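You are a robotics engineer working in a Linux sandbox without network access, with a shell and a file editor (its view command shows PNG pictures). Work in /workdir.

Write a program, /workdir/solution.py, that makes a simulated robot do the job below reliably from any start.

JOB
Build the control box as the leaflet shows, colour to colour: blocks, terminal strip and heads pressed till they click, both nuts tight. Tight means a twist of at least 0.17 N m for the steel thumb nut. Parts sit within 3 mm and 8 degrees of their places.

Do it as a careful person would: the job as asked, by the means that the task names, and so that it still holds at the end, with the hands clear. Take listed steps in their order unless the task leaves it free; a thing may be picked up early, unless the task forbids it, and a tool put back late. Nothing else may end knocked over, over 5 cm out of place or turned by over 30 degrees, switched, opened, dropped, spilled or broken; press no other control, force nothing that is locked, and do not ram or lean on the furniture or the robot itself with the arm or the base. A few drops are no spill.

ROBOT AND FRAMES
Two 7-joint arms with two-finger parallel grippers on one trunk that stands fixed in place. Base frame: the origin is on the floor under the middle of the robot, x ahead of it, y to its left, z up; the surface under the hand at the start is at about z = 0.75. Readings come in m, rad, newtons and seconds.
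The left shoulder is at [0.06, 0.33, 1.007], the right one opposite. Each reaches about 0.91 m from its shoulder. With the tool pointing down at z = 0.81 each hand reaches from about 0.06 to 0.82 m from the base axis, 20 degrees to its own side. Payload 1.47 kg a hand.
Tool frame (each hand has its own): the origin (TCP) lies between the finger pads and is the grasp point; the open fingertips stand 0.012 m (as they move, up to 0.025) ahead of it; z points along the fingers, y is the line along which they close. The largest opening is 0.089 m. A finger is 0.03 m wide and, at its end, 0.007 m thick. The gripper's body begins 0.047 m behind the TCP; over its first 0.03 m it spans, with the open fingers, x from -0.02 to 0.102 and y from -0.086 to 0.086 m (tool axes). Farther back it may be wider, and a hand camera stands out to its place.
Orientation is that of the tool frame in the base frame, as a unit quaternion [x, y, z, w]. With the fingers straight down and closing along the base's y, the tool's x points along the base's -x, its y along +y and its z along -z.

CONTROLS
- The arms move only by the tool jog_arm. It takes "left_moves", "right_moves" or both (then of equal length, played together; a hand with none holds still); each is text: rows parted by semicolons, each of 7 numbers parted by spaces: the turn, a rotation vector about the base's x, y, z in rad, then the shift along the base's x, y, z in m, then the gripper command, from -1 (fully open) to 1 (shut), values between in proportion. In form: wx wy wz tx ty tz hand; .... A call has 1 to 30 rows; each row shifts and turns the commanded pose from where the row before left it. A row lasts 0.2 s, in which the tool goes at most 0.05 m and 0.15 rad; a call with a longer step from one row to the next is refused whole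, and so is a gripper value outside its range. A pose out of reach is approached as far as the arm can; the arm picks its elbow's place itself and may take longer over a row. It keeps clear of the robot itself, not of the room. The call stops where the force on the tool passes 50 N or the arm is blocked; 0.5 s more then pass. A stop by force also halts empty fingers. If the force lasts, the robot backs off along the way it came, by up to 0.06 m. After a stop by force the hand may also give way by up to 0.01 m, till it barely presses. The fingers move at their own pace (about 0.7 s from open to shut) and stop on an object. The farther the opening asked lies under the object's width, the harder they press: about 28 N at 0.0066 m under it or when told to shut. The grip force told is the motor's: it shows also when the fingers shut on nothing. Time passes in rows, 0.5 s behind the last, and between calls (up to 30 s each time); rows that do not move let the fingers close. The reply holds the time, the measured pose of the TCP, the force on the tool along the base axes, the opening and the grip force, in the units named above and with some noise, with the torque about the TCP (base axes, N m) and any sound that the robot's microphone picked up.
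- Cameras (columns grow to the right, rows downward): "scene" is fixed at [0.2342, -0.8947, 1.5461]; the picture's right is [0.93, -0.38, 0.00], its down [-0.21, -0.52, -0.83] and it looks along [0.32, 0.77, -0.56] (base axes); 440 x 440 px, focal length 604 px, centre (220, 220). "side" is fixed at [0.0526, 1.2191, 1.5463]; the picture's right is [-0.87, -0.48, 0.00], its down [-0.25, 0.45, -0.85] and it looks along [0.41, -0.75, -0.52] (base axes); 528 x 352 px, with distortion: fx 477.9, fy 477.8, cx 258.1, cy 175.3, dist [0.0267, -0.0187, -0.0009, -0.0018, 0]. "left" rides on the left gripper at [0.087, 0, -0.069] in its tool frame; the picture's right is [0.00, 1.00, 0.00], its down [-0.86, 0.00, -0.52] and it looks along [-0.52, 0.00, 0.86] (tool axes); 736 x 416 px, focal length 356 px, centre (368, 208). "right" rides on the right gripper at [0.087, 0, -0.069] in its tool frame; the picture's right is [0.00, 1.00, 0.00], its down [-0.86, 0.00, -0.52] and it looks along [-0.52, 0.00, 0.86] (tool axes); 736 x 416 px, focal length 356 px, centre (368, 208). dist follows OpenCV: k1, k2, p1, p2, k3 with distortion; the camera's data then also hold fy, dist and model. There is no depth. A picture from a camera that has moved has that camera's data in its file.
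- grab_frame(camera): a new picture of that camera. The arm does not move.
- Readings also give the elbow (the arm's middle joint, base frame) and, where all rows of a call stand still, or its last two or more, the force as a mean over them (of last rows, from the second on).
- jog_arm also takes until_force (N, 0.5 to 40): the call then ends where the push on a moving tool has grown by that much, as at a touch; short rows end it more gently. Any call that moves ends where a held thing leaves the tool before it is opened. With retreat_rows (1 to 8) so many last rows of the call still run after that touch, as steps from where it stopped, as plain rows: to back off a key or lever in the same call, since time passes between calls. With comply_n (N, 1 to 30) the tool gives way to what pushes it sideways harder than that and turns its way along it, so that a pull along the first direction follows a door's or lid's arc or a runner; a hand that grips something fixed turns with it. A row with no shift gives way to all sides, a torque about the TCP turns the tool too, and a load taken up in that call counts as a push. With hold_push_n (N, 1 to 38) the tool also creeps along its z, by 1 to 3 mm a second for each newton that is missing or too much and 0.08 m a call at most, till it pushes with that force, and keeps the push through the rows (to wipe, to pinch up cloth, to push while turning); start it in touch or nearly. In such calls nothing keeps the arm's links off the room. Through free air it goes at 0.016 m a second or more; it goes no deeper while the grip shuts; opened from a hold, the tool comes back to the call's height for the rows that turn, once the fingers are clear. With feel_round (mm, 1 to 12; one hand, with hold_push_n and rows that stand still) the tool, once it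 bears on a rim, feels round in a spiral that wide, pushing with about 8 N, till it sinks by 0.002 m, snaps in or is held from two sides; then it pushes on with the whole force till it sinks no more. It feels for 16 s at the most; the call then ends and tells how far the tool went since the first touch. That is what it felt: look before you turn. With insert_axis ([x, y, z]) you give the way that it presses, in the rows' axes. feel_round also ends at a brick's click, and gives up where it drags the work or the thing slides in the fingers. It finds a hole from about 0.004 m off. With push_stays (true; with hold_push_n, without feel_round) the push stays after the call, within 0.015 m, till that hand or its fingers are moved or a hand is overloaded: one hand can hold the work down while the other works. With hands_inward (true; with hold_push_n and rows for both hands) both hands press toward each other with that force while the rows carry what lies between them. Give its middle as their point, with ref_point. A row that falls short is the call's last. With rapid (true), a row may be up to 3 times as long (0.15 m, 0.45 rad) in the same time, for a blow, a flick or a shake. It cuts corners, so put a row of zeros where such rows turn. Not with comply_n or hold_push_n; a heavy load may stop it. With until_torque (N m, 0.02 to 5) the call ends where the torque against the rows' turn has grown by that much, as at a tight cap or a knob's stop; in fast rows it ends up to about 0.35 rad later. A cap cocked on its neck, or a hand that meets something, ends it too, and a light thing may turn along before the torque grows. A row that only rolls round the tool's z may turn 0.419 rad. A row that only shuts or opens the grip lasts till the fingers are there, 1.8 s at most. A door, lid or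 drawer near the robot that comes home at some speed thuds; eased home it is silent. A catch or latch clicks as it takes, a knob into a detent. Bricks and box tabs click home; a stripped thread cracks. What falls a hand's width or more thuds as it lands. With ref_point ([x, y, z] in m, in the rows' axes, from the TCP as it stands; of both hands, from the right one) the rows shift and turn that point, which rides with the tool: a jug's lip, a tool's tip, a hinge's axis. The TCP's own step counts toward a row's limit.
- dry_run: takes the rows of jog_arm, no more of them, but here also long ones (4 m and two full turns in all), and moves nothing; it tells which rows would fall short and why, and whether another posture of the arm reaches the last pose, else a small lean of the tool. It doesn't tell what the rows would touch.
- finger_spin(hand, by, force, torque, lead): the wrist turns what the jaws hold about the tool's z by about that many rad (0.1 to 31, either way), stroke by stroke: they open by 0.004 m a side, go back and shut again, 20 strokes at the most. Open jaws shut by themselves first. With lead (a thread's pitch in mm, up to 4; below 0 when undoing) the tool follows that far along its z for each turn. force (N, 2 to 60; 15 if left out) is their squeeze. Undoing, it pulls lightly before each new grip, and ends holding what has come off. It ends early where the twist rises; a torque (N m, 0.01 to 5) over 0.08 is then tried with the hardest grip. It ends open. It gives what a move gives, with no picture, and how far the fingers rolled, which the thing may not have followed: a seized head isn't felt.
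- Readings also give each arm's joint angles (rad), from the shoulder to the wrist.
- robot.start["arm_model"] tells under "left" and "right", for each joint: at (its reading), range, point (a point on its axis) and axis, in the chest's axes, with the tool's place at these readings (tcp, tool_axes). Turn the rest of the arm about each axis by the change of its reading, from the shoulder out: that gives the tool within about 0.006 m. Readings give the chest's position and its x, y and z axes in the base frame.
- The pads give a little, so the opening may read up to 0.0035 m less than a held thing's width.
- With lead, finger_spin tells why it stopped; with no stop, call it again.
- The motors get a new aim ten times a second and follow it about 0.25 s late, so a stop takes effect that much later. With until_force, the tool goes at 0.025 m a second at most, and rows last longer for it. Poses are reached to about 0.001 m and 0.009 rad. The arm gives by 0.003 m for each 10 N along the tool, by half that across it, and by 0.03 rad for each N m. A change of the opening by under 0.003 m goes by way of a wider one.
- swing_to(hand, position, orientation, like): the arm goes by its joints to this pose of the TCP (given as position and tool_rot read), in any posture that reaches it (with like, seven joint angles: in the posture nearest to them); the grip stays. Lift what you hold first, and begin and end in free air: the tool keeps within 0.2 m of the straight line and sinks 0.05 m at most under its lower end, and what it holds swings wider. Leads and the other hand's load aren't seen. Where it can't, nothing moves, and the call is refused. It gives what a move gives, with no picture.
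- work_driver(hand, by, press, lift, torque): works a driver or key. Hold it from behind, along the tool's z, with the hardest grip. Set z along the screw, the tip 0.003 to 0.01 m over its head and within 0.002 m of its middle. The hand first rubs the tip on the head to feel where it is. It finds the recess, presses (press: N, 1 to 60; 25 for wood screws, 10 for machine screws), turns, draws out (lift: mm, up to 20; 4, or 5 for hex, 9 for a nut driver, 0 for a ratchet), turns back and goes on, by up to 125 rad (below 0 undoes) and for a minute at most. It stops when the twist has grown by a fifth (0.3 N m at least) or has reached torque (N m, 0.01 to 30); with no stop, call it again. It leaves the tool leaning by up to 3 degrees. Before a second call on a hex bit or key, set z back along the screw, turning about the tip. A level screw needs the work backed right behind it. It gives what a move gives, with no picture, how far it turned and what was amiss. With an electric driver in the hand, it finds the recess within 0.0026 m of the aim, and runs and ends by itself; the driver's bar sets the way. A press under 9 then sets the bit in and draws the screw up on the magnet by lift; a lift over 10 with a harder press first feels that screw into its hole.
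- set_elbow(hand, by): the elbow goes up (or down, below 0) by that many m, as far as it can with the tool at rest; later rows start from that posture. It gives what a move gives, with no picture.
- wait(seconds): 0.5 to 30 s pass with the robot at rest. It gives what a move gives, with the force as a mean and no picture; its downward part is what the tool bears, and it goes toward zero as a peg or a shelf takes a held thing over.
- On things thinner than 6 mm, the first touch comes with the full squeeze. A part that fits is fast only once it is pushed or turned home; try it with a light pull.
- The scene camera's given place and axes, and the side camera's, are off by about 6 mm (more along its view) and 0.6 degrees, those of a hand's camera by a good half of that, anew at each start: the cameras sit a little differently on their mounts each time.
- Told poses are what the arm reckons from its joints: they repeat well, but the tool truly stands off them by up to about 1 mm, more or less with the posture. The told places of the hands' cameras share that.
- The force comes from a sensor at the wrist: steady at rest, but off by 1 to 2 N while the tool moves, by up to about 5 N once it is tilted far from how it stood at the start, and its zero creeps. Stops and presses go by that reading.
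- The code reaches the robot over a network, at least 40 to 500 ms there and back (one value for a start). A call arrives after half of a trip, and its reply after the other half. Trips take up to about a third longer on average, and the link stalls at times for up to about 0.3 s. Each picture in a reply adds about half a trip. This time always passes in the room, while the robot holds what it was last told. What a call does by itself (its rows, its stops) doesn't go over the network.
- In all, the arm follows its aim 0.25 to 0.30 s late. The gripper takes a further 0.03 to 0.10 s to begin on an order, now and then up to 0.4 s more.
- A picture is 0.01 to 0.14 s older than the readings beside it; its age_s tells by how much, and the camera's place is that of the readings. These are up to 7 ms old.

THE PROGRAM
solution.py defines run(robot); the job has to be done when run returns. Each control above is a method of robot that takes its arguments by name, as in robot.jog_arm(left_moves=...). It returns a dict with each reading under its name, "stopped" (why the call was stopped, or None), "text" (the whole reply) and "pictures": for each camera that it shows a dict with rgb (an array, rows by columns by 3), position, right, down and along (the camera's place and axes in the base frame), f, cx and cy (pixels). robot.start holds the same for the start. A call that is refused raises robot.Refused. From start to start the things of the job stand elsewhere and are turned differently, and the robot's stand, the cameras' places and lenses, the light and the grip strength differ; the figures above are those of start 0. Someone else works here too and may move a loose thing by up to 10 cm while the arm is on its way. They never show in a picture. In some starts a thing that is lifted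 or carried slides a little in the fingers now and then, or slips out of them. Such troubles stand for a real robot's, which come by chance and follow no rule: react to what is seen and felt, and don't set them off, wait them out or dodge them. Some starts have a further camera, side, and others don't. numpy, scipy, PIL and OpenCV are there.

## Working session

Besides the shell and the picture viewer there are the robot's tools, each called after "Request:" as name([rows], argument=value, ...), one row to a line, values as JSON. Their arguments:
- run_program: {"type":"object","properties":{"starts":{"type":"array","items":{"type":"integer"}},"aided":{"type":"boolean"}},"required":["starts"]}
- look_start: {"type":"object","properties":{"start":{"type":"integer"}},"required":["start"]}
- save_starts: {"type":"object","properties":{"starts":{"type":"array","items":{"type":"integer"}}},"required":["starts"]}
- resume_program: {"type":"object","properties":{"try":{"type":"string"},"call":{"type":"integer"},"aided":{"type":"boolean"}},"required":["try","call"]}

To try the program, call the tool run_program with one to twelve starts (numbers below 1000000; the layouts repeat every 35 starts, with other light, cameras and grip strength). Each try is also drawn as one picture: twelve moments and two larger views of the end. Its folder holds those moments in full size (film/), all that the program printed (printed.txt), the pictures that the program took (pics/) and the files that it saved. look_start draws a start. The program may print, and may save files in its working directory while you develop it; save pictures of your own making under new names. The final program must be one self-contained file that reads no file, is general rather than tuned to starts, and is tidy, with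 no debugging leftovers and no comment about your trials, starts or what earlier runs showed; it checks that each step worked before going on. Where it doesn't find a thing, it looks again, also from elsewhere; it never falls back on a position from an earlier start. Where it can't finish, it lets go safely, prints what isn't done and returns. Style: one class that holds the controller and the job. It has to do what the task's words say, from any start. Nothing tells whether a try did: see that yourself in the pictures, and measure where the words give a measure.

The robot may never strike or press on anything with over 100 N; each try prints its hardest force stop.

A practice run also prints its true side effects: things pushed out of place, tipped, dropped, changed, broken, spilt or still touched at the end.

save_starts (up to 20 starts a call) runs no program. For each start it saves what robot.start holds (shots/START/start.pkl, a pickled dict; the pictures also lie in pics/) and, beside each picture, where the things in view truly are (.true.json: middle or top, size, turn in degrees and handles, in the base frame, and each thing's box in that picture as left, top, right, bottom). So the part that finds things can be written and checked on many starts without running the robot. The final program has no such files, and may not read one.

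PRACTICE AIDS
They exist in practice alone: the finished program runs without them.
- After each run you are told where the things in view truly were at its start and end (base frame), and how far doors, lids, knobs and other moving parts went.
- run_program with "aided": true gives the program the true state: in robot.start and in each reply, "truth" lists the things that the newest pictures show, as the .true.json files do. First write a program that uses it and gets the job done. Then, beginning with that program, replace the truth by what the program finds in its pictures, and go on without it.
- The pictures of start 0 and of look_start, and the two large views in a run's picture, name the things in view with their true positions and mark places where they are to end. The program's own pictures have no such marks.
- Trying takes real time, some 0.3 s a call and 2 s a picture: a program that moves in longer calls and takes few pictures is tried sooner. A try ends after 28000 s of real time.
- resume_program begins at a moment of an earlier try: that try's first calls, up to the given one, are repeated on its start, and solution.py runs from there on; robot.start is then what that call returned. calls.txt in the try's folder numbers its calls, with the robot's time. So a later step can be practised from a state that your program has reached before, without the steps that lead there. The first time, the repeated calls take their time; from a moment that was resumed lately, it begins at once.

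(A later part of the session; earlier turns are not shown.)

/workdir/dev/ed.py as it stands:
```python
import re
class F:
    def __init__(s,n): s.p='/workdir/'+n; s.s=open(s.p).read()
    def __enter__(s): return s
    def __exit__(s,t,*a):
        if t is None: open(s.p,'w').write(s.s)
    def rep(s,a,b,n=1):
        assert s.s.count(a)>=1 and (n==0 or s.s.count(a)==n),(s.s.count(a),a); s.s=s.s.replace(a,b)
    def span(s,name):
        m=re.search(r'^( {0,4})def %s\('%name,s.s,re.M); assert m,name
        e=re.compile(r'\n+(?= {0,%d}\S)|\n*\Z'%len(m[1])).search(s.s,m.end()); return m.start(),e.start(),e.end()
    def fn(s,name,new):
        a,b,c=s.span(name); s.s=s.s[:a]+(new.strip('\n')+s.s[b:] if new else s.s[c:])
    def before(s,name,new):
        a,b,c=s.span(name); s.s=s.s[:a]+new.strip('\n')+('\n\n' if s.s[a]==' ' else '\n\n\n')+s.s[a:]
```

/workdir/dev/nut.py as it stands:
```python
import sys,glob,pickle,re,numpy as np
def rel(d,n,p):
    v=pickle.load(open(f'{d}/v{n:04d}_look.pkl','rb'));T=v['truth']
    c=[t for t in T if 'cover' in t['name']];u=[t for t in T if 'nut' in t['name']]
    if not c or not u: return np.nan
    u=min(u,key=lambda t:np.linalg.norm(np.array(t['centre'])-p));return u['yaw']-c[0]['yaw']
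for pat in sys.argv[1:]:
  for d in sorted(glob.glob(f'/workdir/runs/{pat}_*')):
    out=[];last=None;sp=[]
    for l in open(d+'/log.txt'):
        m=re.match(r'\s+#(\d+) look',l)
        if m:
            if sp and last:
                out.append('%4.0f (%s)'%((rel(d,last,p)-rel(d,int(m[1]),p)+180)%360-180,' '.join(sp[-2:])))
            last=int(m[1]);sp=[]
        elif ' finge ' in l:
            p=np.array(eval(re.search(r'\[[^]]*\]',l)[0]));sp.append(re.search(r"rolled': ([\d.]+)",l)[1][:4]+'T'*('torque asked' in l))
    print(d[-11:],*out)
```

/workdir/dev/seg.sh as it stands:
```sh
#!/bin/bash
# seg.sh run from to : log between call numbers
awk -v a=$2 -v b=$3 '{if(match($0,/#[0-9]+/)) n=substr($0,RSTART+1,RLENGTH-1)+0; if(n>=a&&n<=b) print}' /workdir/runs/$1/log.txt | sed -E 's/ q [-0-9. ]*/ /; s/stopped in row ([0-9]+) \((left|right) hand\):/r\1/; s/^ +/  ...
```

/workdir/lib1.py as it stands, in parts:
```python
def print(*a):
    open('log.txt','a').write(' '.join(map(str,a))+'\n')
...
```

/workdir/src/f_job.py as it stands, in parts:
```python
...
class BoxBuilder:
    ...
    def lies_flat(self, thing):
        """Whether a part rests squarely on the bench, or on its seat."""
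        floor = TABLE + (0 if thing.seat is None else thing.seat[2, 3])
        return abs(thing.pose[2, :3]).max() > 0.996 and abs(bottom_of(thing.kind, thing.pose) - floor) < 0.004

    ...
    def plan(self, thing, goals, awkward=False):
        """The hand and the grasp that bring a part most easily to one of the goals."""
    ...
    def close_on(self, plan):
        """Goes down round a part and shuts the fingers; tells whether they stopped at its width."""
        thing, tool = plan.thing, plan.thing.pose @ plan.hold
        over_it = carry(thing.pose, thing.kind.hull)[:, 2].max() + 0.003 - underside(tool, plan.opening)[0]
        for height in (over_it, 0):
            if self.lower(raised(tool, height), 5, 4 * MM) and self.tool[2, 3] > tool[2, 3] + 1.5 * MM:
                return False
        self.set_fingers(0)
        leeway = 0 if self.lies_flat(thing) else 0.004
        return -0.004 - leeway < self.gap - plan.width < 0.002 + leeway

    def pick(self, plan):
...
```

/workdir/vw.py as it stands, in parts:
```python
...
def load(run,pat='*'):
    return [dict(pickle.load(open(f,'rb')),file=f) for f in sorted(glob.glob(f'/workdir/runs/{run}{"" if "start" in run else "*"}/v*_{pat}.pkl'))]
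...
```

Request:
run_program(starts=[35,36,40,41,44,48,52,58,66,69], aided=true)

```text
start 35: the program ran to its end; ended at 1444 s after 722 calls; force stops 0; side effects: none; picture: runs/033_start35/film.png
truly, at the start (base frame, m): control box base middle [0.61, 0.148, 0.781], turned -77.0 degrees; cable gland middle [0.573, 0.341, 0.758], turned 18.0 degrees; control box cover middle [0.712, 0.534, 0.775], turned 72.0 degrees; button collar middle [0.757, -0.134, 0.755], turned -125.0 degrees; plunger middle [0.541, -0.199, 0.77], turned 59.0 degrees; button collar middle [0.845, -0.118, 0.755], turned -17.0 degrees; plunger middle [0.429, -0.023, 0.77], turned 137.0 degrees; button collar middle [0.633, -0.23, 0.755], turned -132.0 degrees; pilot lamp middle [0.621, -0.137, 0.77], turned 174.0 degrees; contact block middle [0.703, 0.164, 0.768], turned 158.0 degrees; contact block middle [0.471, 0.113, 0.768], turned 69.0 degrees; contact block middle [0.754, 0.208, 0.768], turned -116.0 degrees; terminal strip middle [0.718, 0.349, 0.766], turned 101.0 degrees; steel thumb nut middle [0.485, 0.215, 0.757], turned -161.0 degrees; steel thumb nut middle [0.589, -0.043, 0.757], turned 30.0 degrees; stop mushroom middle [0.495, -0.091, 0.767], turned 85.0 degrees
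truly, at the end (base frame, m): control box base middle [0.61, 0.145, 0.781], turned -77.0 degrees; cable gland middle [0.641, 0.019, 0.765], turned -77.0 degrees; control box cover middle [0.61, 0.145, 0.799], turned -77.0 degrees; button collar middle [0.599, 0.196, 0.809], turned -66.0 degrees; plunger middle [0.61, 0.145, 0.814], turned 85.0 degrees; button collar middle [0.622, 0.095, 0.809], turned 26.0 degrees; plunger middle [0.598, 0.196, 0.814], turned 165.0 degrees; button collar middle [0.61, 0.145, 0.809], turned -52.0 degrees; contact block middle [0.598, 0.196, 0.776], turned 103.0 degrees; contact block middle [0.61, 0.145, 0.776], turned 103.0 degrees; contact block middle [0.622, 0.094, 0.776], turned 103.0 degrees; terminal strip middle [0.616, 0.12, 0.774], turned 104.0 degrees; steel thumb nut middle [0.633, 0.051, 0.811], turned -67.0 degrees; steel thumb nut middle [0.588, 0.239, 0.811], turned 10.0 degrees; stop mushroom middle [0.599, 0.196, 0.832], turned 113.0 degrees; start button head middle [0.61, 0.145, 0.828], turned -111.0 degrees
The control box is built.

start 36: the program ran to its end; ended at 1397 s after 748 calls; force stops 0; side effects: none; picture: runs/033_start36/film.png
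truly, at the start (base frame, m): control box base middle [0.73, 0.28, 0.781], turned 14.0 degrees; cable gland middle [0.53, 0.475, 0.758], turned -170.0 degrees; control box cover middle [0.734, 0.422, 0.775], turned -14.0 degrees; button collar middle [0.678, -0.069, 0.755], turned 20.0 degrees; plunger middle [0.634, 0.169, 0.77], turned -17.0 degrees; button collar middle [0.642, 0.084, 0.755], turned 84.0 degrees; plunger middle [0.808, -0.29, 0.77], turned -124.0 degrees; button collar middle [0.674, -0.166, 0.755], turned 42.0 degrees; pilot lamp middle [0.802, 0.049, 0.77], turned -16.0 degrees; contact block middle [0.559, 0.34, 0.768], turned -75.0 degrees; contact block middle [0.812, 0.128, 0.768], turned 162.0 degrees; contact block middle [0.528, 0.408, 0.768], turned 56.0 degrees; terminal strip middle [0.53, 0.16, 0.766], turned 50.0 degrees; steel thumb nut middle [0.735, 0.07, 0.757], turned 23.0 degrees; steel thumb nut middle [0.496, 0.207, 0.757], turned 12.0 degrees; stop mushroom middle [0.565, 0.05, 0.767], turned -7.0 degrees
truly, at the end (base frame, m): control box base middle [0.584, 0.615, 0.781], turned -40.0 degrees; cable gland middle [0.683, 0.531, 0.765], turned -40.0 degrees; control box cover middle [0.584, 0.615, 0.799], turned -41.0 degrees; button collar middle [0.585, 0.615, 0.809], turned 39.0 degrees; plunger middle [0.545, 0.649, 0.814], turned 31.0 degrees; button collar middle [0.546, 0.649, 0.809], turned 103.0 degrees; plunger middle [0.584, 0.615, 0.814], turned -44.0 degrees; button collar middle [0.624, 0.581, 0.809], turned 65.0 degrees; pilot lamp middle [0.623, 0.581, 0.814], turned 25.0 degrees; contact block middle [0.545, 0.648, 0.776], turned -40.0 degrees; contact block middle [0.584, 0.615, 0.776], turned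 140.0 degrees; contact block middle [0.624, 0.581, 0.776], turned -40.0 degrees; terminal strip middle [0.604, 0.598, 0.774], turned -41.0 degrees; steel thumb nut middle [0.658, 0.552, 0.811], turned 13.0 degrees; steel thumb nut middle [0.511, 0.678, 0.811], turned -5.0 degrees; stop mushroom middle [0.545, 0.649, 0.832], turned 57.0 degrees
The control box is built.

start 40: the program ran to its end; ended at 1294 s after 708 calls; force stops 0; side effects: none; picture: runs/033_start40/film.png
truly, at the start (base frame, m): control box base middle [0.467, 0.101, 0.781], turned 92.0 degrees; cable gland middle [0.465, 0.348, 0.758], turned -111.0 degrees; control box cover middle [0.586, 0.34, 0.775], turned -101.0 degrees; button collar middle [0.65, -0.033, 0.755], turned -77.0 degrees; plunger middle [0.631, -0.187, 0.77], turned 97.0 degrees; button collar middle [0.36, 0.034, 0.755], turned -122.0 degrees; plunger middle [0.34, -0.144, 0.77], turned -45.0 degrees; button collar middle [0.684, -0.134, 0.755], turned 128.0 degrees; pilot lamp middle [0.402, 0.117, 0.77], turned 1.0 degrees; contact block middle [0.438, 0.277, 0.768], turned 18.0 degrees; contact block middle [0.449, 0.513, 0.768], turned -86.0 degrees; contact block middle [0.453, 0.402, 0.768], turned -174.0 degrees; terminal strip middle [0.358, 0.161, 0.766], turned -131.0 degrees; steel thumb nut middle [0.474, -0.087, 0.757], turned -47.0 degrees; steel thumb nut middle [0.487, -0.178, 0.757], turned -41.0 degrees; stop mushroom middle [0.679, 0.155, 0.767], turned -2.0 degrees
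truly, at the end (base frame, m): control box base middle [0.469, 0.1, 0.781], turned 92.0 degrees; cable gland middle [0.464, 0.229, 0.765], turned 92.0 degrees; control box cover middle [0.469, 0.1, 0.799], turned 92.0 degrees; button collar middle [0.472, 0.047, 0.809], turned -103.0 degrees; plunger middle [0.472, 0.048, 0.814], turned 127.0 degrees; button collar middle [0.47, 0.1, 0.809], turned -119.0 degrees; plunger middle [0.469, 0.1, 0.814], turned -31.0 degrees; button collar middle [0.467, 0.153, 0.809], turned 175.0 degrees; pilot lamp middle [0.467, 0.152, 0.814], turned 20.0 degrees; contact block middle [0.471, 0.048, 0.776], turned -87.0 degrees; contact block middle [0.469, 0.1, 0.776], turned -87.0 degrees; contact block middle [0.467, 0.152, 0.776], turned 92.0 degrees; terminal strip middle [0.468, 0.126, 0.774], turned -88.0 degrees; steel thumb nut middle [0.465, 0.197, 0.811], turned -89.0 degrees; steel thumb nut middle [0.473, 0.003, 0.811], turned -174.0 degrees; stop mushroom middle [0.472, 0.048, 0.832], turned 90.0 degrees
The control box is built.

start 41: the program ran to its end; ended at 1370 s after 692 calls; force stops 0; side effects: none; picture: runs/033_start41/film.png
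truly, at the start (base frame, m): control box base middle [0.682, 0.024, 0.781], turned 86.0 degrees; cable gland middle [0.485, 0.028, 0.758], turned -20.0 degrees; control box cover middle [0.747, 0.369, 0.775], turned -79.0 degrees; button collar middle [0.496, -0.126, 0.755], turned 60.0 degrees; plunger middle [0.546, -0.166, 0.77], turned -86.0 degrees; button collar middle [0.765, -0.257, 0.755], turned 153.0 degrees; plunger middle [0.725, -0.313, 0.77], turned 175.0 degrees; button collar middle [0.638, -0.42, 0.755], turned 66.0 degrees; pilot lamp middle [0.602, -0.252, 0.77], turned 75.0 degrees; contact block middle [0.665, 0.365, 0.768], turned -87.0 degrees; contact block middle [0.635, 0.306, 0.768], turned 20.0 degrees; contact block middle [0.604, 0.17, 0.768], turned 91.0 degrees; terminal strip middle [0.836, -0.023, 0.766], turned -118.0 degrees; steel thumb nut middle [0.564, 0.04, 0.757], turned 11.0 degrees; steel thumb nut middle [0.927, -0.322, 0.757], turned -104.0 degrees; stop mushroom middle [0.622, -0.161, 0.767], turned 173.0 degrees
truly, at the end (base frame, m): control box base middle [0.681, 0.022, 0.781], turned 85.0 degrees; control box cover middle [0.681, 0.022, 0.799], turned 86.0 degrees; button collar middle [0.681, 0.021, 0.809], turned 41.0 degrees; plunger middle [0.681, 0.021, 0.814], turned -58.0 degrees; button collar middle [0.685, 0.074, 0.809], turned -137.0 degrees; plunger middle [0.678, -0.03, 0.814], turned -163.0 degrees; button collar middle [0.677, -0.03, 0.809], turned 135.0 degrees; pilot lamp middle [0.685, 0.073, 0.814], turned 88.0 degrees; contact block middle [0.677, -0.03, 0.776], turned -95.0 degrees; contact block middle [0.681, 0.022, 0.776], turned 85.0 degrees; contact block middle [0.685, 0.074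, 0.776], turned 85.0 degrees; terminal strip middle [0.683, 0.048, 0.774], turned -95.0 degrees; steel thumb nut middle [0.673, -0.075, 0.811], turned -10.0 degrees; steel thumb nut middle [0.689, 0.119, 0.811], turned -118.0 degrees; stop mushroom middle [0.677, -0.03, 0.832], turned -161.0 degrees; start button head middle [0.681, 0.022, 0.828], turned -93.0 degrees
The control box is built.

start 44: the program ran to its end; ended at 1431 s after 773 calls; force stops 0; side effects: none; picture: runs/033_start44/film.png
truly, at the start (base frame, m): control box base middle [0.665, -0.028, 0.781], turned -92.0 degrees; cable gland middle [0.748, 0.177, 0.758], turned 28.0 degrees; control box cover middle [0.653, 0.376, 0.775], turned 153.0 degrees; button collar middle [0.518, -0.364, 0.755], turned -138.0 degrees; plunger middle [0.421, -0.01, 0.77], turned -5.0 degrees; button collar middle [0.449, -0.22, 0.755], turned -58.0 degrees; plunger middle [0.556, -0.23, 0.77], turned -45.0 degrees; button collar middle [0.774, -0.078, 0.755], turned 161.0 degrees; pilot lamp middle [0.641, -0.42, 0.77], turned 119.0 degrees; contact block middle [0.52, 0.17, 0.768], turned -168.0 degrees; contact block middle [0.561, 0.084, 0.768], turned 37.0 degrees; contact block middle [0.622, 0.188, 0.768], turned -62.0 degrees; terminal strip middle [0.697, 0.14, 0.766], turned -21.0 degrees; steel thumb nut middle [0.719, -0.359, 0.757], turned 77.0 degrees; steel thumb nut middle [0.53, -0.183, 0.757], turned 118.0 degrees; stop mushroom middle [0.557, -0.034, 0.767], turned 146.0 degrees
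truly, at the end (base frame, m): control box base middle [0.666, -0.027, 0.781], turned -92.0 degrees; cable gland middle [0.662, -0.156, 0.765], turned -92.0 degrees; control box cover middle [0.667, -0.026, 0.799], turned -92.0 degrees; button collar middle [0.667, -0.026, 0.809], turned -80.0 degrees; plunger middle [0.667, -0.026, 0.814], turned 11.0 degrees; button collar middle [0.668, 0.026, 0.809], turned -60.0 degrees; plunger middle [0.668, 0.026, 0.814], turned -29.0 degrees; button collar middle [0.665, -0.078, 0.809], turned -140.0 degrees; pilot lamp middle [0.665, -0.078, 0.814], turned 162.0 degrees; contact block middle [0.668, 0.025, 0.776], turned 87.0 degrees; contact block middle [0.666, -0.027, 0.776], turned 88.0 degrees; contact block middle [0.664, -0.079, 0.776], turned -92.0 degrees; terminal strip middle [0.665, -0.053, 0.774], turned -92.0 degrees; steel thumb nut middle [0.663, -0.124, 0.811], turned -53.0 degrees; steel thumb nut middle [0.67, 0.07, 0.811], turned -19.0 degrees; stop mushroom middle [0.669, 0.026, 0.832], turned -171.0 degrees
The control box is built.

start 48: the program ran to its end; ended at 1256 s after 645 calls; force stops 0; side effects: none; picture: runs/033_start48/film.png
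truly, at the start (base frame, m): control box base middle [0.637, -0.045, 0.781], turned 90.0 degrees; cable gland middle [0.599, 0.229, 0.758], turned 159.0 degrees; control box cover middle [0.61, 0.43, 0.775], turned 163.0 degrees; button collar middle [0.686, -0.222, 0.755], turned -54.0 degrees; plunger middle [0.786, -0.143, 0.77], turned -16.0 degrees; button collar middle [0.895, -0.273, 0.755], turned -105.0 degrees; plunger middle [0.456, -0.265, 0.77], turned 7.0 degrees; button collar middle [0.742, -0.087, 0.755], turned 84.0 degrees; pilot lamp middle [0.584, -0.299, 0.77], turned 57.0 degrees; contact block middle [0.691, 0.241, 0.768], turned 75.0 degrees; contact block middle [0.436, -0.047, 0.768], turned -109.0 degrees; contact block middle [0.727, 0.044, 0.768], turned 58.0 degrees; terminal strip middle [0.648, 0.176, 0.766], turned 144.0 degrees; steel thumb nut middle [0.533, -0.32, 0.757], turned 13.0 degrees; steel thumb nut middle [0.518, 0.032, 0.757], turned -87.0 degrees; stop mushroom middle [0.547, -0.026, 0.767], turned -168.0 degrees
truly, at the end (base frame, m): control box base middle [0.637, -0.045, 0.781], turned 89.0 degrees; cable gland middle [0.639, 0.084, 0.765], turned 89.0 degrees; control box cover middle [0.637, -0.046, 0.799], turned 89.0 degrees; button collar middle [0.636, -0.097, 0.809], turned 19.0 degrees; plunger middle [0.636, -0.046, 0.814], turned -163.0 degrees; button collar middle [0.638, 0.007, 0.809], turned -93.0 degrees; plunger middle [0.636, -0.097, 0.814], turned 19.0 degrees; button collar middle [0.637, -0.045, 0.809], turned 129.0 degrees; pilot lamp middle [0.637, 0.006, 0.814], turned 91.0 degrees; contact block middle [0.636, -0.097, 0.776], turned 89.0 degrees; contact block middle [0.637,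 -0.045, 0.776], turned -91.0 degrees; contact block middle [0.637, 0.007, 0.776], turned 89.0 degrees; terminal strip middle [0.637, -0.019, 0.774], turned 89.0 degrees; steel thumb nut middle [0.636, -0.142, 0.811], turned 53.0 degrees; steel thumb nut middle [0.638, 0.052, 0.811], turned -124.0 degrees; stop mushroom middle [0.636, -0.098, 0.832], turned 71.0 degrees
The control box is built.

start 52: the program ran to its end; ended at 1110 s after 663 calls; force stops 0; side effects: none; picture: runs/033_start52/film.png
truly, at the start (base frame, m): control box base middle [0.683, 0.032, 0.781], turned 14.0 degrees; cable gland middle [0.624, 0.381, 0.758], turned 112.0 degrees; control box cover middle [0.724, 0.369, 0.775], turned -105.0 degrees; button collar middle [0.796, -0.09, 0.755], turned 111.0 degrees; plunger middle [0.522, 0.105, 0.77], turned -70.0 degrees; button collar middle [0.474, -0.198, 0.755], turned -12.0 degrees; plunger middle [0.83, -0.169, 0.77], turned 135.0 degrees; button collar middle [0.707, -0.358, 0.755], turned -48.0 degrees; pilot lamp middle [0.662, -0.056, 0.77], turned 175.0 degrees; contact block middle [0.587, 0.218, 0.768], turned 100.0 degrees; contact block middle [0.518, 0.048, 0.768], turned -109.0 degrees; contact block middle [0.632, 0.127, 0.768], turned -40.0 degrees; terminal strip middle [0.73, 0.205, 0.766], turned -170.0 degrees; steel thumb nut middle [0.6, -0.074, 0.757], turned 88.0 degrees; steel thumb nut middle [0.54, -0.06, 0.757], turned -162.0 degrees; stop mushroom middle [0.701, -0.172, 0.767], turned 113.0 degrees
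truly, at the end (base frame, m): control box base middle [0.448, -0.016, 0.781], turned -90.0 degrees; cable gland middle [0.448, -0.145, 0.765], turned -90.0 degrees; control box cover middle [0.447, -0.015, 0.799], turned -90.0 degrees; button collar middle [0.448, -0.067, 0.809], turned -173.0 degrees; plunger middle [0.447, 0.037, 0.814], turned -71.0 degrees; button collar middle [0.447, 0.036, 0.809], turned -27.0 degrees; plunger middle [0.447, -0.015, 0.814], turned 167.0 degrees; button collar middle [0.448, -0.015, 0.809], turned 15.0 degrees; pilot lamp middle [0.448, -0.067, 0.814], turned -171.0 degrees; contact block middle [0.448, 0.036, 0.776], turned 90.0 degrees; contact block middle [0.448, -0.016, 0.776], turned -90.0 degrees; contact block middle [0.448, -0.068, 0.776], turned -90.0 degrees; terminal strip middle [0.448, -0.042, 0.774], turned 90.0 degrees; steel thumb nut middle [0.448, 0.081, 0.811], turned 37.0 degrees; steel thumb nut middle [0.448, -0.113, 0.811], turned 147.0 degrees; stop mushroom middle [0.447, 0.037, 0.832], turned 144.0 degrees
The control box is built.

start 58: the program ran to its end; ended at 1635 s after 961 calls; force stops 0; side effects: none; picture: runs/033_start58/film.png
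truly, at the start (base frame, m): control box base middle [0.556, 0.016, 0.781], turned 176.0 degrees; cable gland middle [0.505, 0.201, 0.758], turned 69.0 degrees; control box cover middle [0.682, 0.241, 0.775], turned -82.0 degrees; button collar middle [0.477, -0.251, 0.755], turned 20.0 degrees; plunger middle [0.421, -0.248, 0.77], turned 158.0 degrees; button collar middle [0.673, -0.186, 0.755], turned 14.0 degrees; plunger middle [0.574, -0.278, 0.77], turned 117.0 degrees; button collar middle [0.646, -0.436, 0.755], turned 19.0 degrees; pilot lamp middle [0.815, -0.471, 0.77], turned -164.0 degrees; contact block middle [0.481, 0.132, 0.768], turned -9.0 degrees; contact block middle [0.519, -0.19, 0.768], turned -115.0 degrees; contact block middle [0.502, -0.055, 0.768], turned -134.0 degrees; terminal strip middle [0.886, 0.107, 0.766], turned -2.0 degrees; steel thumb nut middle [0.611, -0.094, 0.757], turned 49.0 degrees; steel thumb nut middle [0.625, -0.368, 0.757], turned -112.0 degrees; stop mushroom middle [0.579, -0.193, 0.767], turned -20.0 degrees
truly, at the end (base frame, m): control box base middle [0.558, 0.016, 0.781], turned 176.0 degrees; cable gland middle [0.429, 0.023, 0.765], turned 176.0 degrees; control box cover middle [0.559, 0.015, 0.799], turned 177.0 degrees; button collar middle [0.508, 0.019, 0.809], turned 33.0 degrees; plunger middle [0.61, 0.012, 0.814], turned 172.0 degrees; button collar middle [0.611, 0.013, 0.809], turned 26.0 degrees; plunger middle [0.559, 0.015, 0.814], turned 164.0 degrees; button collar middle [0.56, 0.015, 0.809], turned 61.0 degrees; pilot lamp middle [0.507, 0.018, 0.814], turned -109.0 degrees; contact block middle [0.61, 0.012, 0.776], turned -3.0 degrees; contact block middle [0.558, 0.016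, 0.776], turned -3.0 degrees; contact block middle [0.506, 0.019, 0.776], turned 176.0 degrees; terminal strip middle [0.532, 0.017, 0.774], turned -4.0 degrees; steel thumb nut middle [0.655, 0.01, 0.811], turned 41.0 degrees; steel thumb nut middle [0.461, 0.022, 0.811], turned -101.0 degrees; stop mushroom middle [0.611, 0.012, 0.832], turned -8.0 degrees
The control box is built.

start 66: the program ran to its end; ended at 1352 s after 666 calls; force stops 0; side effects: none; picture: runs/033_start66/film.png
truly, at the start (base frame, m): control box base middle [0.66, 0.079, 0.781], turned 11.0 degrees; cable gland middle [0.631, 0.324, 0.758], turned -114.0 degrees; control box cover middle [0.783, 0.281, 0.775], turned -109.0 degrees; button collar middle [0.827, 0.031, 0.755], turned -41.0 degrees; plunger middle [0.611, -0.103, 0.77], turned 1.0 degrees; button collar middle [0.711, -0.116, 0.755], turned -115.0 degrees; plunger middle [0.546, -0.014, 0.77], turned -4.0 degrees; button collar middle [0.904, -0.313, 0.755], turned 72.0 degrees; pilot lamp middle [0.73, -0.002, 0.77], turned -177.0 degrees; contact block middle [0.655, 0.17, 0.768], turned 1.0 degrees; contact block middle [0.57, 0.271, 0.768], turned 121.0 degrees; contact block middle [0.572, 0.214, 0.768], turned 89.0 degrees; terminal strip middle [0.535, 0.159, 0.766], turned 88.0 degrees; steel thumb nut middle [0.572, -0.244, 0.757], turned 59.0 degrees; steel thumb nut middle [0.721, -0.26, 0.757], turned -165.0 degrees; stop mushroom middle [0.655, -0.256, 0.767], turned 72.0 degrees
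truly, at the end (base frame, m): control box base middle [0.5, -0.168, 0.781], turned -90.0 degrees; cable gland middle [0.5, -0.297, 0.765], turned -90.0 degrees; control box cover middle [0.501, -0.168, 0.799], turned -90.0 degrees; button collar middle [0.501, -0.169, 0.809], turned -41.0 degrees; plunger middle [0.5, -0.169, 0.814], turned -17.0 degrees; button collar middle [0.501, -0.117, 0.809], turned -70.0 degrees; plunger middle [0.501, -0.117, 0.814], turned -4.0 degrees; button collar middle [0.5, -0.22, 0.809], turned 133.0 degrees; pilot lamp middle [0.5, -0.22, 0.814], turned 168.0 degrees; contact block middle [0.501, -0.116, 0.776], turned -90.0 degrees; contact block middle [0.5, -0.168, 0.776], turned 89.0 degrees; contact block middle [0.5, -0.22, 0.776], turned 90.0 degrees; terminal strip middle [0.5, -0.194, 0.774], turned 90.0 degrees; steel thumb nut middle [0.5, -0.265, 0.811], turned 85.0 degrees; steel thumb nut middle [0.501, -0.071, 0.811], turned -126.0 degrees; stop mushroom middle [0.501, -0.116, 0.832], turned 103.0 degrees
The control box is built.

start 69: the program ran to its end; ended at 1177 s after 667 calls; force stops 0; side effects: none; picture: runs/033_start69/film.png
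truly, at the start (base frame, m): control box base middle [0.609, -0.017, 0.781], turned -162.0 degrees; cable gland middle [0.615, 0.161, 0.758], turned -170.0 degrees; control box cover middle [0.616, 0.374, 0.775], turned 34.0 degrees; button collar middle [0.384, -0.265, 0.755], turned -48.0 degrees; plunger middle [0.479, -0.24, 0.77], turned -30.0 degrees; button collar middle [0.715, -0.199, 0.755], turned -77.0 degrees; plunger middle [0.48, 0.082, 0.77], turned -24.0 degrees; button collar middle [0.625, -0.296, 0.755], turned 142.0 degrees; pilot lamp middle [0.386, -0.149, 0.77], turned -158.0 degrees; contact block middle [0.404, 0.01, 0.768], turned -157.0 degrees; contact block middle [0.424, 0.176, 0.768], turned 138.0 degrees; contact block middle [0.516, 0.196, 0.768], turned 48.0 degrees; terminal strip middle [0.455, 0.329, 0.766], turned -155.0 degrees; steel thumb nut middle [0.566, -0.211, 0.757], turned -32.0 degrees; steel thumb nut middle [0.509, -0.305, 0.757], turned 100.0 degrees; stop mushroom middle [0.843, -0.185, 0.767], turned 20.0 degrees
truly, at the end (base frame, m): control box base middle [0.536, -0.034, 0.781], turned -161.0 degrees; cable gland middle [0.414, -0.076, 0.765], turned -161.0 degrees; control box cover middle [0.536, -0.033, 0.799], turned -161.0 degrees; button collar middle [0.536, -0.033, 0.809], turned -29.0 degrees; plunger middle [0.536, -0.033, 0.814], turned -11.0 degrees; button collar middle [0.487, -0.05, 0.809], turned -28.0 degrees; plunger middle [0.585, -0.016, 0.814], turned -35.0 degrees; button collar middle [0.585, -0.015, 0.809], turned 176.0 degrees; pilot lamp middle [0.487, -0.05, 0.814], turned -153.0 degrees; contact block middle [0.585, -0.016, 0.776], turned -160.0 degrees; contact block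 middle [0.536, -0.034, 0.776], turned -160.0 degrees; contact block middle [0.487, -0.051, 0.776], turned 20.0 degrees; terminal strip middle [0.511, -0.042, 0.774], turned -161.0 degrees; steel thumb nut middle [0.627, -0.001, 0.811], turned -31.0 degrees; steel thumb nut middle [0.445, -0.066, 0.811], turned 98.0 degrees; stop mushroom middle [0.585, -0.016, 0.832], turned 164.0 degrees
The control box is built.
```

```bash
cd /workdir; python dev/sum.py 033 | sed -E 's/ERR \[[^]]*\] tilt/T/g; s/SEARCH \* exam/S/g' | cut -c1-1200; python dev/nut.py 033
```

```text
033_start35 block@56l. block@79l. block@103l. gland@126l. strip@147l. cover@172l. nut@194l. nut@312l * #317 moved nut [0.535, 0.204, 0.757] y-165 t0 
   !! #320 in pick the fingers did not get hold of the thumb nut
     S mb nut 0.80 t0 T 0 nut@320l. colla@470r/.2. colla@494r/.2. colla@516r/.4 PUT * grip ollar [ 1.9 -0. -3.9] t4 T 4 colla@530r. plung@552l. plung@576l. lamp@598r. head@621l. head@646l. lens@669l S p lens 0.72 t0 lens@692l. END t 1443.7 cpu 79.533522158
033_start36 base@692l PUT block@72l. block@96l/.2. block@118l. gland@140l. strip@162l. cover@184l. nut@208l. nut@334l/.2 PUT nut@348l. colla@467l. colla@489l/.2. colla@511r PUT colla@527l. plung@553l. plung@574r/.2 PUT plung@590l. lamp@614l/.4 PUT lamp@628l. head@652l. head@674l 
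   !! #682 in pick the fingers did not get hold of the start head
     S t head 0.74 t0 head@682l. lens@723l/.2. END t 1396.6 cpu 94.619250323
033_start40 block@56l. block@80l * #82 moved block [0.541, 0.447, 0.768] y-172 t0. block@101l S block 0.84 t0 T 0 block@122l. gland@145l. strip@169r * grip strip [ 0.1 0. -2.7] t1 T 0. cover@193l. nut@218l. nut@349l * #357 moved nut [0.478, -0.081, 0.757] y-62 t0 
   !! #357 in insert the thumb nut slipped out of the fingers
     S mb nut 0.75 t0 T 0 nut@357l. colla@493l. colla@516l. colla@538r. plung@562r. plung@584r. lamp@606r. head@630l. head@658l. lens@682l. END t 1294.4 cpu 78.485428961
033_start41 block@56l/.2. block@80l. block@104l. gland@126l. strip@148l/.7 PUT strip@162l. cover@183l. nut@207r. nut@331r/.7 PUT nut@345l. colla@478r. colla@501l. colla@525r/.2. plung@549r. plung@570l. lamp@595r/.2. head@618r. head@641r/.2. lens@665r/.2. END t 1370.0 cpu 64.852704134
033_start44 block@56l. block@79l. block@101l/.2. gland@123l PUT gland@137r. strip@161l. cover@185l * #193 moved cover [0.646, 0.365, 0.775] y153 t0 
   !! #193 in insert the cover slipped out of the fingers
     S cover 0.88 t0 T 0 cover@193l. nut@232l. nut@367r. colla@495l. colla@520r. colla@544r/.2. plung@566l * #576 moved plunger [0.438, 0.012, 0.757] y51 t90 
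   !! #576 in insert the plunger slipped out of the fingers
     S lunger 0.91 t90 T 90 plung@576r. plung@618r/.9 PUT S lunger 0.79 t0 T 180 plung@632r. * #669 moved plunger [0.667, -0.026, 0.814] y11 t180 lamp@672r. head@694l. head@721r. lens@746r/.2. END t 1431.1 cpu 106.876278427
033_start48 block@56l/.2. block@80l. block@102l/.2. gland@124l. strip@148l. cover@170l. nut@194r. nut@306r. colla@420r. colla@442r/.2. colla@466r/.9 PUT colla@480r. plung@504r. plung@526r/.2. lamp@549r. head@573r. head@595r. lens@619r. END t 1255.4 cpu 65.507770265
033_start52 base@619l PUT block@72l. block@95l. block@116l. gland@138l. strip@162l. cover@184l. nut@206l. nut@329l. colla@439l. colla@461r. colla@484r/.2. plung@505r. plung@529r/.4 PUT plung@543r. lamp@565r. head@587r. head@612r. lens@637r. END t 1110.3 cpu 80.713120035
033_start58 block@56r * #61 moved block [0.522, 0.077, 0.768] y-12 t0 
   !! #64 in pick the fingers did not get hold of the red block
     S block 0.84 t0 T 0 block@64r. block@104r. block@126r. gland@150r S gland 0.76 t0 T 0 gland@175l. strip@199l/.9 
   !! #207 in pick the fingers did not get hold of the terminal strip
     S strip 0.82 t0 T 0 strip@207l/.9 
   !! #233 in pick the fingers did not get hold of the terminal strip
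     S strip 0.82 t0 T 0 strip@233l/.9 !! S strip 0.82 t0 T 0 strip@259l/.9 !! S strip 0.83 t0 T 0 strip@285l/.9 !! S strip 0.88 t0 T 0 strip@311l/.9 !! S strip 0.84 t0 T 0 strip@337l/.9 !! S strip 0.82 t0 T 0 strip@363l/.7 !! S strip 0.79 t0 T 0 strip@389l/.7 !! S strip 0.83 t0 T 0 strip@415l/.9 !! S strip 0.82 t0 T 0 strip@441l/.7 PUT strip@473l * grip strip [-0.2 0.1 -4.5] t1 T 0. cover@496l. nut@518l. nut@632r. colla@753r. colla@775r. colla@797r. plung@818r. plung@840r. lamp@864r/.2. head@886r. head@911r. lens@935r. END t 1635.1 cpu 130.651697881
033_start66 base@935l PUT block@72l. block@96l. block@120l. gland@142l/.2. strip@166l. cover@189l/.2. nut@210r. nut@322r. * #397 moved base [0.501, -0.168, 0.781] y-90 t0 colla@430r. colla@452l/.6 PUT colla@468r. colla@493r/.6 PUT colla@507r. plung@529r. plung@553r. lamp@574r/.2. head@595r. head@617r. lens@641r. END t 1352.2 cpu 100.504303744
033_start69 base@641r PUT block@70r. block@91r. block@115r. gland@139l. strip@165l. cover@187l. nut@209r. nut@326r. colla@436r. colla@459r. colla@483r. plung@507r. plung@529r. lamp@551r. head@578r/.5 PUT head@593r. head@618r. lens@642r. END t 1177.1 cpu 75.014264087
033_start35   18 (0.38T 0.15T)   20 (0.80 0.01T)
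033_start36   22 (0.80 0.01T)   20 (0.17T 0.17T)
033_start40  120 (0.80 0.01T)   22 (0.17T 0.01T)
033_start41   18 (0.80 0.26T)   20 (0.80 0.01T)
033_start44  121 (0.80 0.34T) -173 (0.24T 0.33T)
033_start48   18 (0.17T 0.17T)   21 (0.80 0.17T)
033_start52   21 (0.80 0.01T)   22 (0.64T 0.14T)
033_start58   20 (0.01T 0.26T)   16 (0.15T 0.15T)
033_start66   21 (0.48T 0.15T)   34 (0.48T 0.15T)
033_start69   19 (0.24T 0.41T)   21 (0.48T 0.33T)
```

```bash
cd /workdir; dev/seg.sh 033_start58 199 208 200 | cut -c1-200; grep -E -B4 "SETBACK.*terminal strip" runs/033_start58/log.txt | grep -E " 5 t|pick" | sed -E 's/ +/ /g; s/stopped in row//' | cut -c1-170 | tail -12;  grep "pick terminal" runs/033_start58/log.txt | cut -c1-120; dev/seg.sh 033_start58 460 468 200 | cut -c1-200
```

```text
 #199 look 
 ~ locate base sup 0.87 n 131 (0.5556 0.0147 0.7499 y176.0 t0.0) d [-0.1 -0.8 0.5 0.6 0.2 -0.1] ERR [0.3 1.3 0.4] tilt 0
 ~ confirm cable gland sup 0.82 n 67 (0.4264 0.0234 0.7559 y175.8 t3.2) d [ 4.9 -55.1 -4.6 0. -0.3 -1.4] ERR [ 1. 0.7 -1.4] tilt 5
== terminal strip x26 #199 cpu 41
 pick terminal strip left (0.8848 0.1057 0.7500 y-1.9 t0.0) cost 6.68 lean 0.92 open 49 w 32 -> 
 #200  l [0.4189, 0.0241, 0.8535] F [-0.2, 0.4, -0.1] gap 0.0288 
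 #201  l [0.8769, 0.1079, 0.8301] F [0.3, 0.7, 0.7] gap 0.0488 
 #203 look 
 ~ locate terminal strip sup 0.86 n 154 (0.8852 0.1057 0.7497 y-2.5 t0.0) d [ -0.1 -0.6 -10. 0.3 0. -0.3] ERR [0.3 1.5 0.1] tilt 0
 #204  l 5 [0.8776, 0.1084, 0.8113] F [0.4, 0.6, 0.7] gap 0.0488 
 #205  l 5 [0.8768, 0.1085, 0.796] F [0.2, 0.5, 0.6] gap 0.0488 
 #206  l [0.8769, 0.1085, 0.7964] F [0.5, 0.5, 2.9] gap 0.0347 
 #207  l [0.8771, 0.1085, 0.7953] F [0.4, 0.7, 0.5] gap 0.0492 
!! SETBACK #207 in pick RuntimeError('the fingers did not get hold of the terminal strip')
== terminal strip x26 #207 cpu 42
 search terminal strip(0.8852 0.1057 0.7497 y-2.5 t0.0)
 #208  l [0.8764, 0.1081, 0.9303] F [0.4, 0.5, 0.3] gap 0.0492 
 #360 jog_a l 5 t 610.4 [0.8785, 0.1069, 0.8114] F [0.4, 0.8, 0.2] gap 0.0488 q 0.2 1.2 0.2 1.0 -0.0 -0.0 -0.2 
 #361 jog_a l 5 t 611.8 [0.8779, 0.1066, 0.7946] F [0.2, 0.5, 0.4] gap 0.0488 q 0.2 1.3 0.2 1.0 -0.0 -0.0 -0.2 
!! SETBACK #363 in pick RuntimeError('the fingers did not get hold of the terminal strip')
 #386 jog_a l 5 t 654.8 [0.873, 0.1086, 0.8131] F [0.4, 0.5, 0.3] gap 0.0488 q 0.2 1.2 0.1 1.0 -0.0 0.2 -0.2 
 #387 jog_a l 5 t 656.5 [0.8731, 0.1081, 0.7958] F [0.2, 0.5, 0.0] gap 0.0488 q 0.2 1.2 0.1 1.0 -0.0 0.2 -0.2 
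!! SETBACK #389 in pick RuntimeError('the fingers did not get hold of the terminal strip')
 #412 jog_a l 5 t 698.6 [0.8727, 0.1081, 0.8129] F [0.0, 0.6, 0.2] gap 0.0488 q 0.2 1.2 0.1 1.0 -0.0 0.2 -0.2 
 #413 jog_a l 5 t 700.2 [0.8733, 0.1082, 0.7966] F [0.1, 0.5, 0.1] gap 0.0488 q 0.2 1.2 0.1 1.0 -0.0 0.2 -0.2 
!! SETBACK #415 in pick RuntimeError('the fingers did not get hold of the terminal strip')
 #438 jog_a l 5 t 742.8 [0.8783, 0.1062, 0.8112] F [0.1, 0.6, 0.4] gap 0.0492 q 0.2 1.2 0.2 1.0 -0.0 -0.0 -0.2 
 #439 jog_a l 5 t 744.2 [0.8786, 0.1064, 0.7956] F [0.2, 0.2, 0.5] gap 0.0492 q 0.2 1.3 0.2 1.0 -0.0 -0.0 -0.2 
!! SETBACK #441 in pick RuntimeError('the fingers did not get hold of the terminal strip')
  pick terminal strip left (0.8848 0.1057 0.7500 y-1.9 t0.0) cost 6.68 lean 0.92 open 49 w 32 -> 
  pick terminal strip left (0.8856 0.1054 0.7482 y-2.1 t0.0) cost 8.78 lean 0.92 open 49 w 32 -> 
  pick terminal strip left (0.8854 0.1051 0.7489 y-1.9 t0.1) cost 10.76 lean 0.92 open 49 w 32 -> 
  pick terminal strip left (0.8856 0.1050 0.7487 y-2.2 t0.1) cost 12.77 lean 0.92 open 49 w 32 -> 
  pick terminal strip left (0.8856 0.1045 0.7484 y177.8 t0.1) cost 14.79 lean 0.92 open 49 w 32 -> 
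  pick terminal strip left (0.8851 0.1048 0.7498 y-3.0 t0.1) cost 16.68 lean 0.92 open 49 w 32 -> 
  pick terminal strip left (0.8863 0.1033 0.7491 y177.3 t0.0) cost 18.81 lean 0.92 open 49 w 32 -> 
  pick terminal strip left (0.8863 0.1031 0.7486 y177.0 t0.1) cost 21.12 lean 0.78 open 49 w 32 -> 
  pick terminal strip left (0.8862 0.1030 0.7485 y-3.0 t0.1) cost 23.11 lean 0.78 open 49 w 32 -> 
  pick terminal strip left (0.8862 0.1031 0.7487 y176.9 t0.1) cost 24.80 lean 0.92 open 49 w 32 -> 
  pick terminal strip left (0.8865 0.1029 0.7484 y-3.0 t0.1) cost 27.14 lean 0.78 open 49 w 32 -> 
  pick terminal strip left (0.5957 0.1154 0.7501 y-33.9 t0.4) cost 1.27 lean 0.00 open 46 w 32 -> 
 #460  l [0.5701, 0.2292, 1.077] F [0.2, 0.4, -0.5] gap 0.0888 
 #461  l [0.8733, 0.1066, 0.8239] F [0.1, 0.7, 0.2] gap 0.0488 
 #463 look 
 ~ locate terminal strip sup 0.89 n 108 (0.8863 0.1032 0.7499 y-3.6 t0.0) d [ -0. -0. -10.5 -0.2 0.4 -0.1] ERR [0.1 1.9 0.3] tilt 0
 #464  l 5 [0.8735, 0.1082, 0.8121] F [0.3, 0.8, 0.4] gap 0.0488 
 #465  l 5 [0.8729, 0.108, 0.7973] F [0.2, 0.8, 0.3] gap 0.0488 
 #466  l [0.8729, 0.1079, 0.7976] F [0.0, 0.6, 0.7] gap 0.034 
 put_down
 #467  l [0.5827, 0.1237, 0.8748] F [0.3, 0.6, 0.0] gap 0.034 
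```

```bash
cd /workdir && export OMP_NUM_THREADS=1; cat > /tmp/e.py <<'E'
exec(open('/workdir/dev/ed.py').read())
with F('src/f_job.py') as f:
    f.rep('''        leeway = 0 if self.lies_flat(thing) else 0.004
        return -0.004 - leeway < self.gap - plan.width < 0.002 + leeway
''','''        return abs(self.gap - plan.width) < (0.0045 if self.lies_flat(thing) else 0.008)
''')
E
python /tmp/e.py; cat > dev/end.py <<'E'
import sys,glob,pickle,numpy as np
for pat in sys.argv[1:]:
  for d in sorted(glob.glob(f'/workdir/runs/{pat}_*')):
    S={};g=[]
    for f in sorted(glob.glob(d+'/v*_look.pkl')):
        T=pickle.load(open(f,'rb'))['truth'] or []
        B=[t for t in T if 'base' in t['name']]
        if not B: continue
        a=np.radians(B[0]['yaw']);R=np.array([[np.cos(a),np.sin(a),0],[-np.sin(a),np.cos(a),0],[0,0,1]])
        for t in T:
            o=R@(np.array(t['centre'])-B[0]['centre'])*1000
            if abs(o[1])<5 and abs(o[0])<135: S[t['name'].split()[-1],round(o[0]/25)]=(t['tilt'],(t['yaw']-B[0]['yaw']+90)%180-90,o.round())
    print(d[-11:],len(S),[(k[0],v[0],v[1]) for k,v in S.items() if v[0]>1 or k[0]=='gland'])
E
python dev/end.py 033 024; dev/seg.sh 033_start66 335 352 | cut -c1-120;  dev/seg.sh 033_start66 390 400 | cut -c1-120
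```

```text
033_start35 17 [('gland', 0, 1.0), ('gland', 5, 0.0)]
033_start36 16 [('gland', 5, 0.0)]
033_start40 16 [('gland', 5, 0.0)]
033_start41 17 [('gland', 1, 0.0), ('gland', 5, 0.0)]
033_start44 16 [('gland', 5, 0.0), ('plunger', 180, -77.0)]
033_start48 16 [('gland', 5, 0.0)]
033_start52 16 [('gland', 5, 0.0)]
033_start58 16 [('gland', 5, 0.0)]
033_start66 17 [('gland', 0, -1.0), ('gland', 5, 0.0)]
033_start69 16 [('gland', 5, 0.0)]
024_start18 17 [('gland', 1, 0.0), ('gland', 5, 0.0)]
024_start19 16 [('gland', 5, 0.0)]
024_start21 16 [('gland', 5, 0.0)]
024_start24 17 [('gland', 0, 0.0), ('gland', 5, 0.0)]
024_start25 17 [('gland', 0, -1.0), ('gland', 5, 0.0)]
024_start26 16 [('gland', 5, 0.0)]
024_start28 17 [('gland', 1, -1.0), ('gland', 5, 0.0)]
024_start29 16 [('gland', 5, 0.0)]
024_start30 16 [('gland', 5, 0.0)]
024_start32 17 [('gland', 1, 0.0), ('gland', 5, 0.0)]
024_start33 17 [('gland', 0, 0.0), ('gland', 5, 0.0)]
024_start34 9 [('gland', 5, 0.0)]
 #336 look held ERR [-0.5 -1.3 0.5] tilt 0
 ~ fit thumb nut sup 0.73 n 60 (0.4990 -0.2627 0.8238 y-119.7 t0.8) d [ 5.9 -2.8 0. -0.2 0.1 -0. ] ERR [-0.5 -1.5 0.5] t
 ~ insert cover sup 0.84 n 224 (0.4988 -0.1661 0.7728 y-89.6 t0.1) d [ 0. -0. 0.3 -0.1 -0.1 -0.1] ERR [ 0.3 -2.3 -1.2] t
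 #337  r [0.4994, -0.263, 0.8488] F [0.3, 0.5, 0.0] gap 0.0245 
 #338  r [0.4991, -0.2636, 0.8464] F [0.4, 0.6, 0.1] gap 0.0245 
 #339  r [0.4996, -0.2637, 0.8437] F [0.1, 0.5, -0.2] gap 0.0245 
 #340  r 3 [0.4995, -0.2634, 0.841] F [-1.0, 0.2, 0.0] gap 0.0245 r4 TOUCH 
 #341  r 12 [0.4996, -0.2631, 0.8391] F [-0.8, 0.2, 5.0] gap 0.0245 
 #342  r 8 [0.4997, -0.2631, 0.8391] F [-4.2, -0.4, 11.4] gap 0.0245 
 #343  r [0.4994, -0.2637, 0.8385] F [-3.1, 0.1, 8.8] gap 0.0245 
 #344  r [0.4994, -0.2637, 0.8385] F [0.4, 0.2, 0.4] gap 0.0303 
 #345  r 4 [0.4993, -0.2637, 0.8343] F [0.6, 0.4, 0.4] gap 0.0303 
 #346  r [0.4999, -0.2635, 0.8347] F [0.6, 0.3, 0.2] gap 0.0303 
 #347  r [0.4996, -0.2636, 0.8346] F [-0.4, 0.3, 0.4] gap 0.0241 
 #348  r [0.4992, -0.2636, 0.834] F [0.0, 0.6, 0.4] gap 0.0241 
 #349  r [0.4997, -0.2637, 0.8344] F [0.6, 0.3, 0.4] gap 0.0303 
 #350  r 4 [0.4995, -0.2639, 0.8381] F [0.5, 0.3, 0.5] gap 0.0303 
 #351  r [0.4995, -0.2636, 0.8381] F [0.4, 0.7, 0.6] gap 0.0303 
 #352  r [0.4991, -0.2638, 0.8383] F [-0.8, 0.3, 0.8] gap 0.0235 
 #390  r 4 [0.4998, -0.2635, 0.8353] F [0.5, 0.0, 0.6] gap 0.0309 
 #391  r [0.4995, -0.2639, 0.835] F [0.4, 0.5, 0.1] gap 0.0309 
 #392  r [0.4991, -0.2638, 0.8352] F [-1.3, 0.2, 0.7] gap 0.0245 
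 #393  r [0.4992, -0.2638, 0.8348] F [-1.0, -0.8, 0.8] gap 0.0245 
 #394  r [0.4994, -0.2635, 0.835] F [0.1, 0.3, 0.6] gap 0.0309 
 #395  r 4 [0.4995, -0.2635, 0.8338] F [0.4, 0.3, 0.4] gap 0.0309 
 #396  r [0.5004, -0.2633, 0.8344] F [0.3, -0.1, 0.5] gap 0.0309 
 * #397 moved base [0.501, -0.168, 0.781] y-90 t0
 #397  r [0.4992, -0.2636, 0.8342] F [0.0, 0.3, 0.7] gap 0.0241 
 #398  r [0.4994, -0.264, 0.8337] F [0.4, 0.2, 0.8] gap 0.0235 
 #399  r [0.4994, -0.264, 0.8337] F [0.5, 0.3, 0.6] gap 0.0303 
 #400  r 4 [0.4994, -0.264, 0.8337] F [0.5, 0.0, 0.6] gap 0.0303 
```

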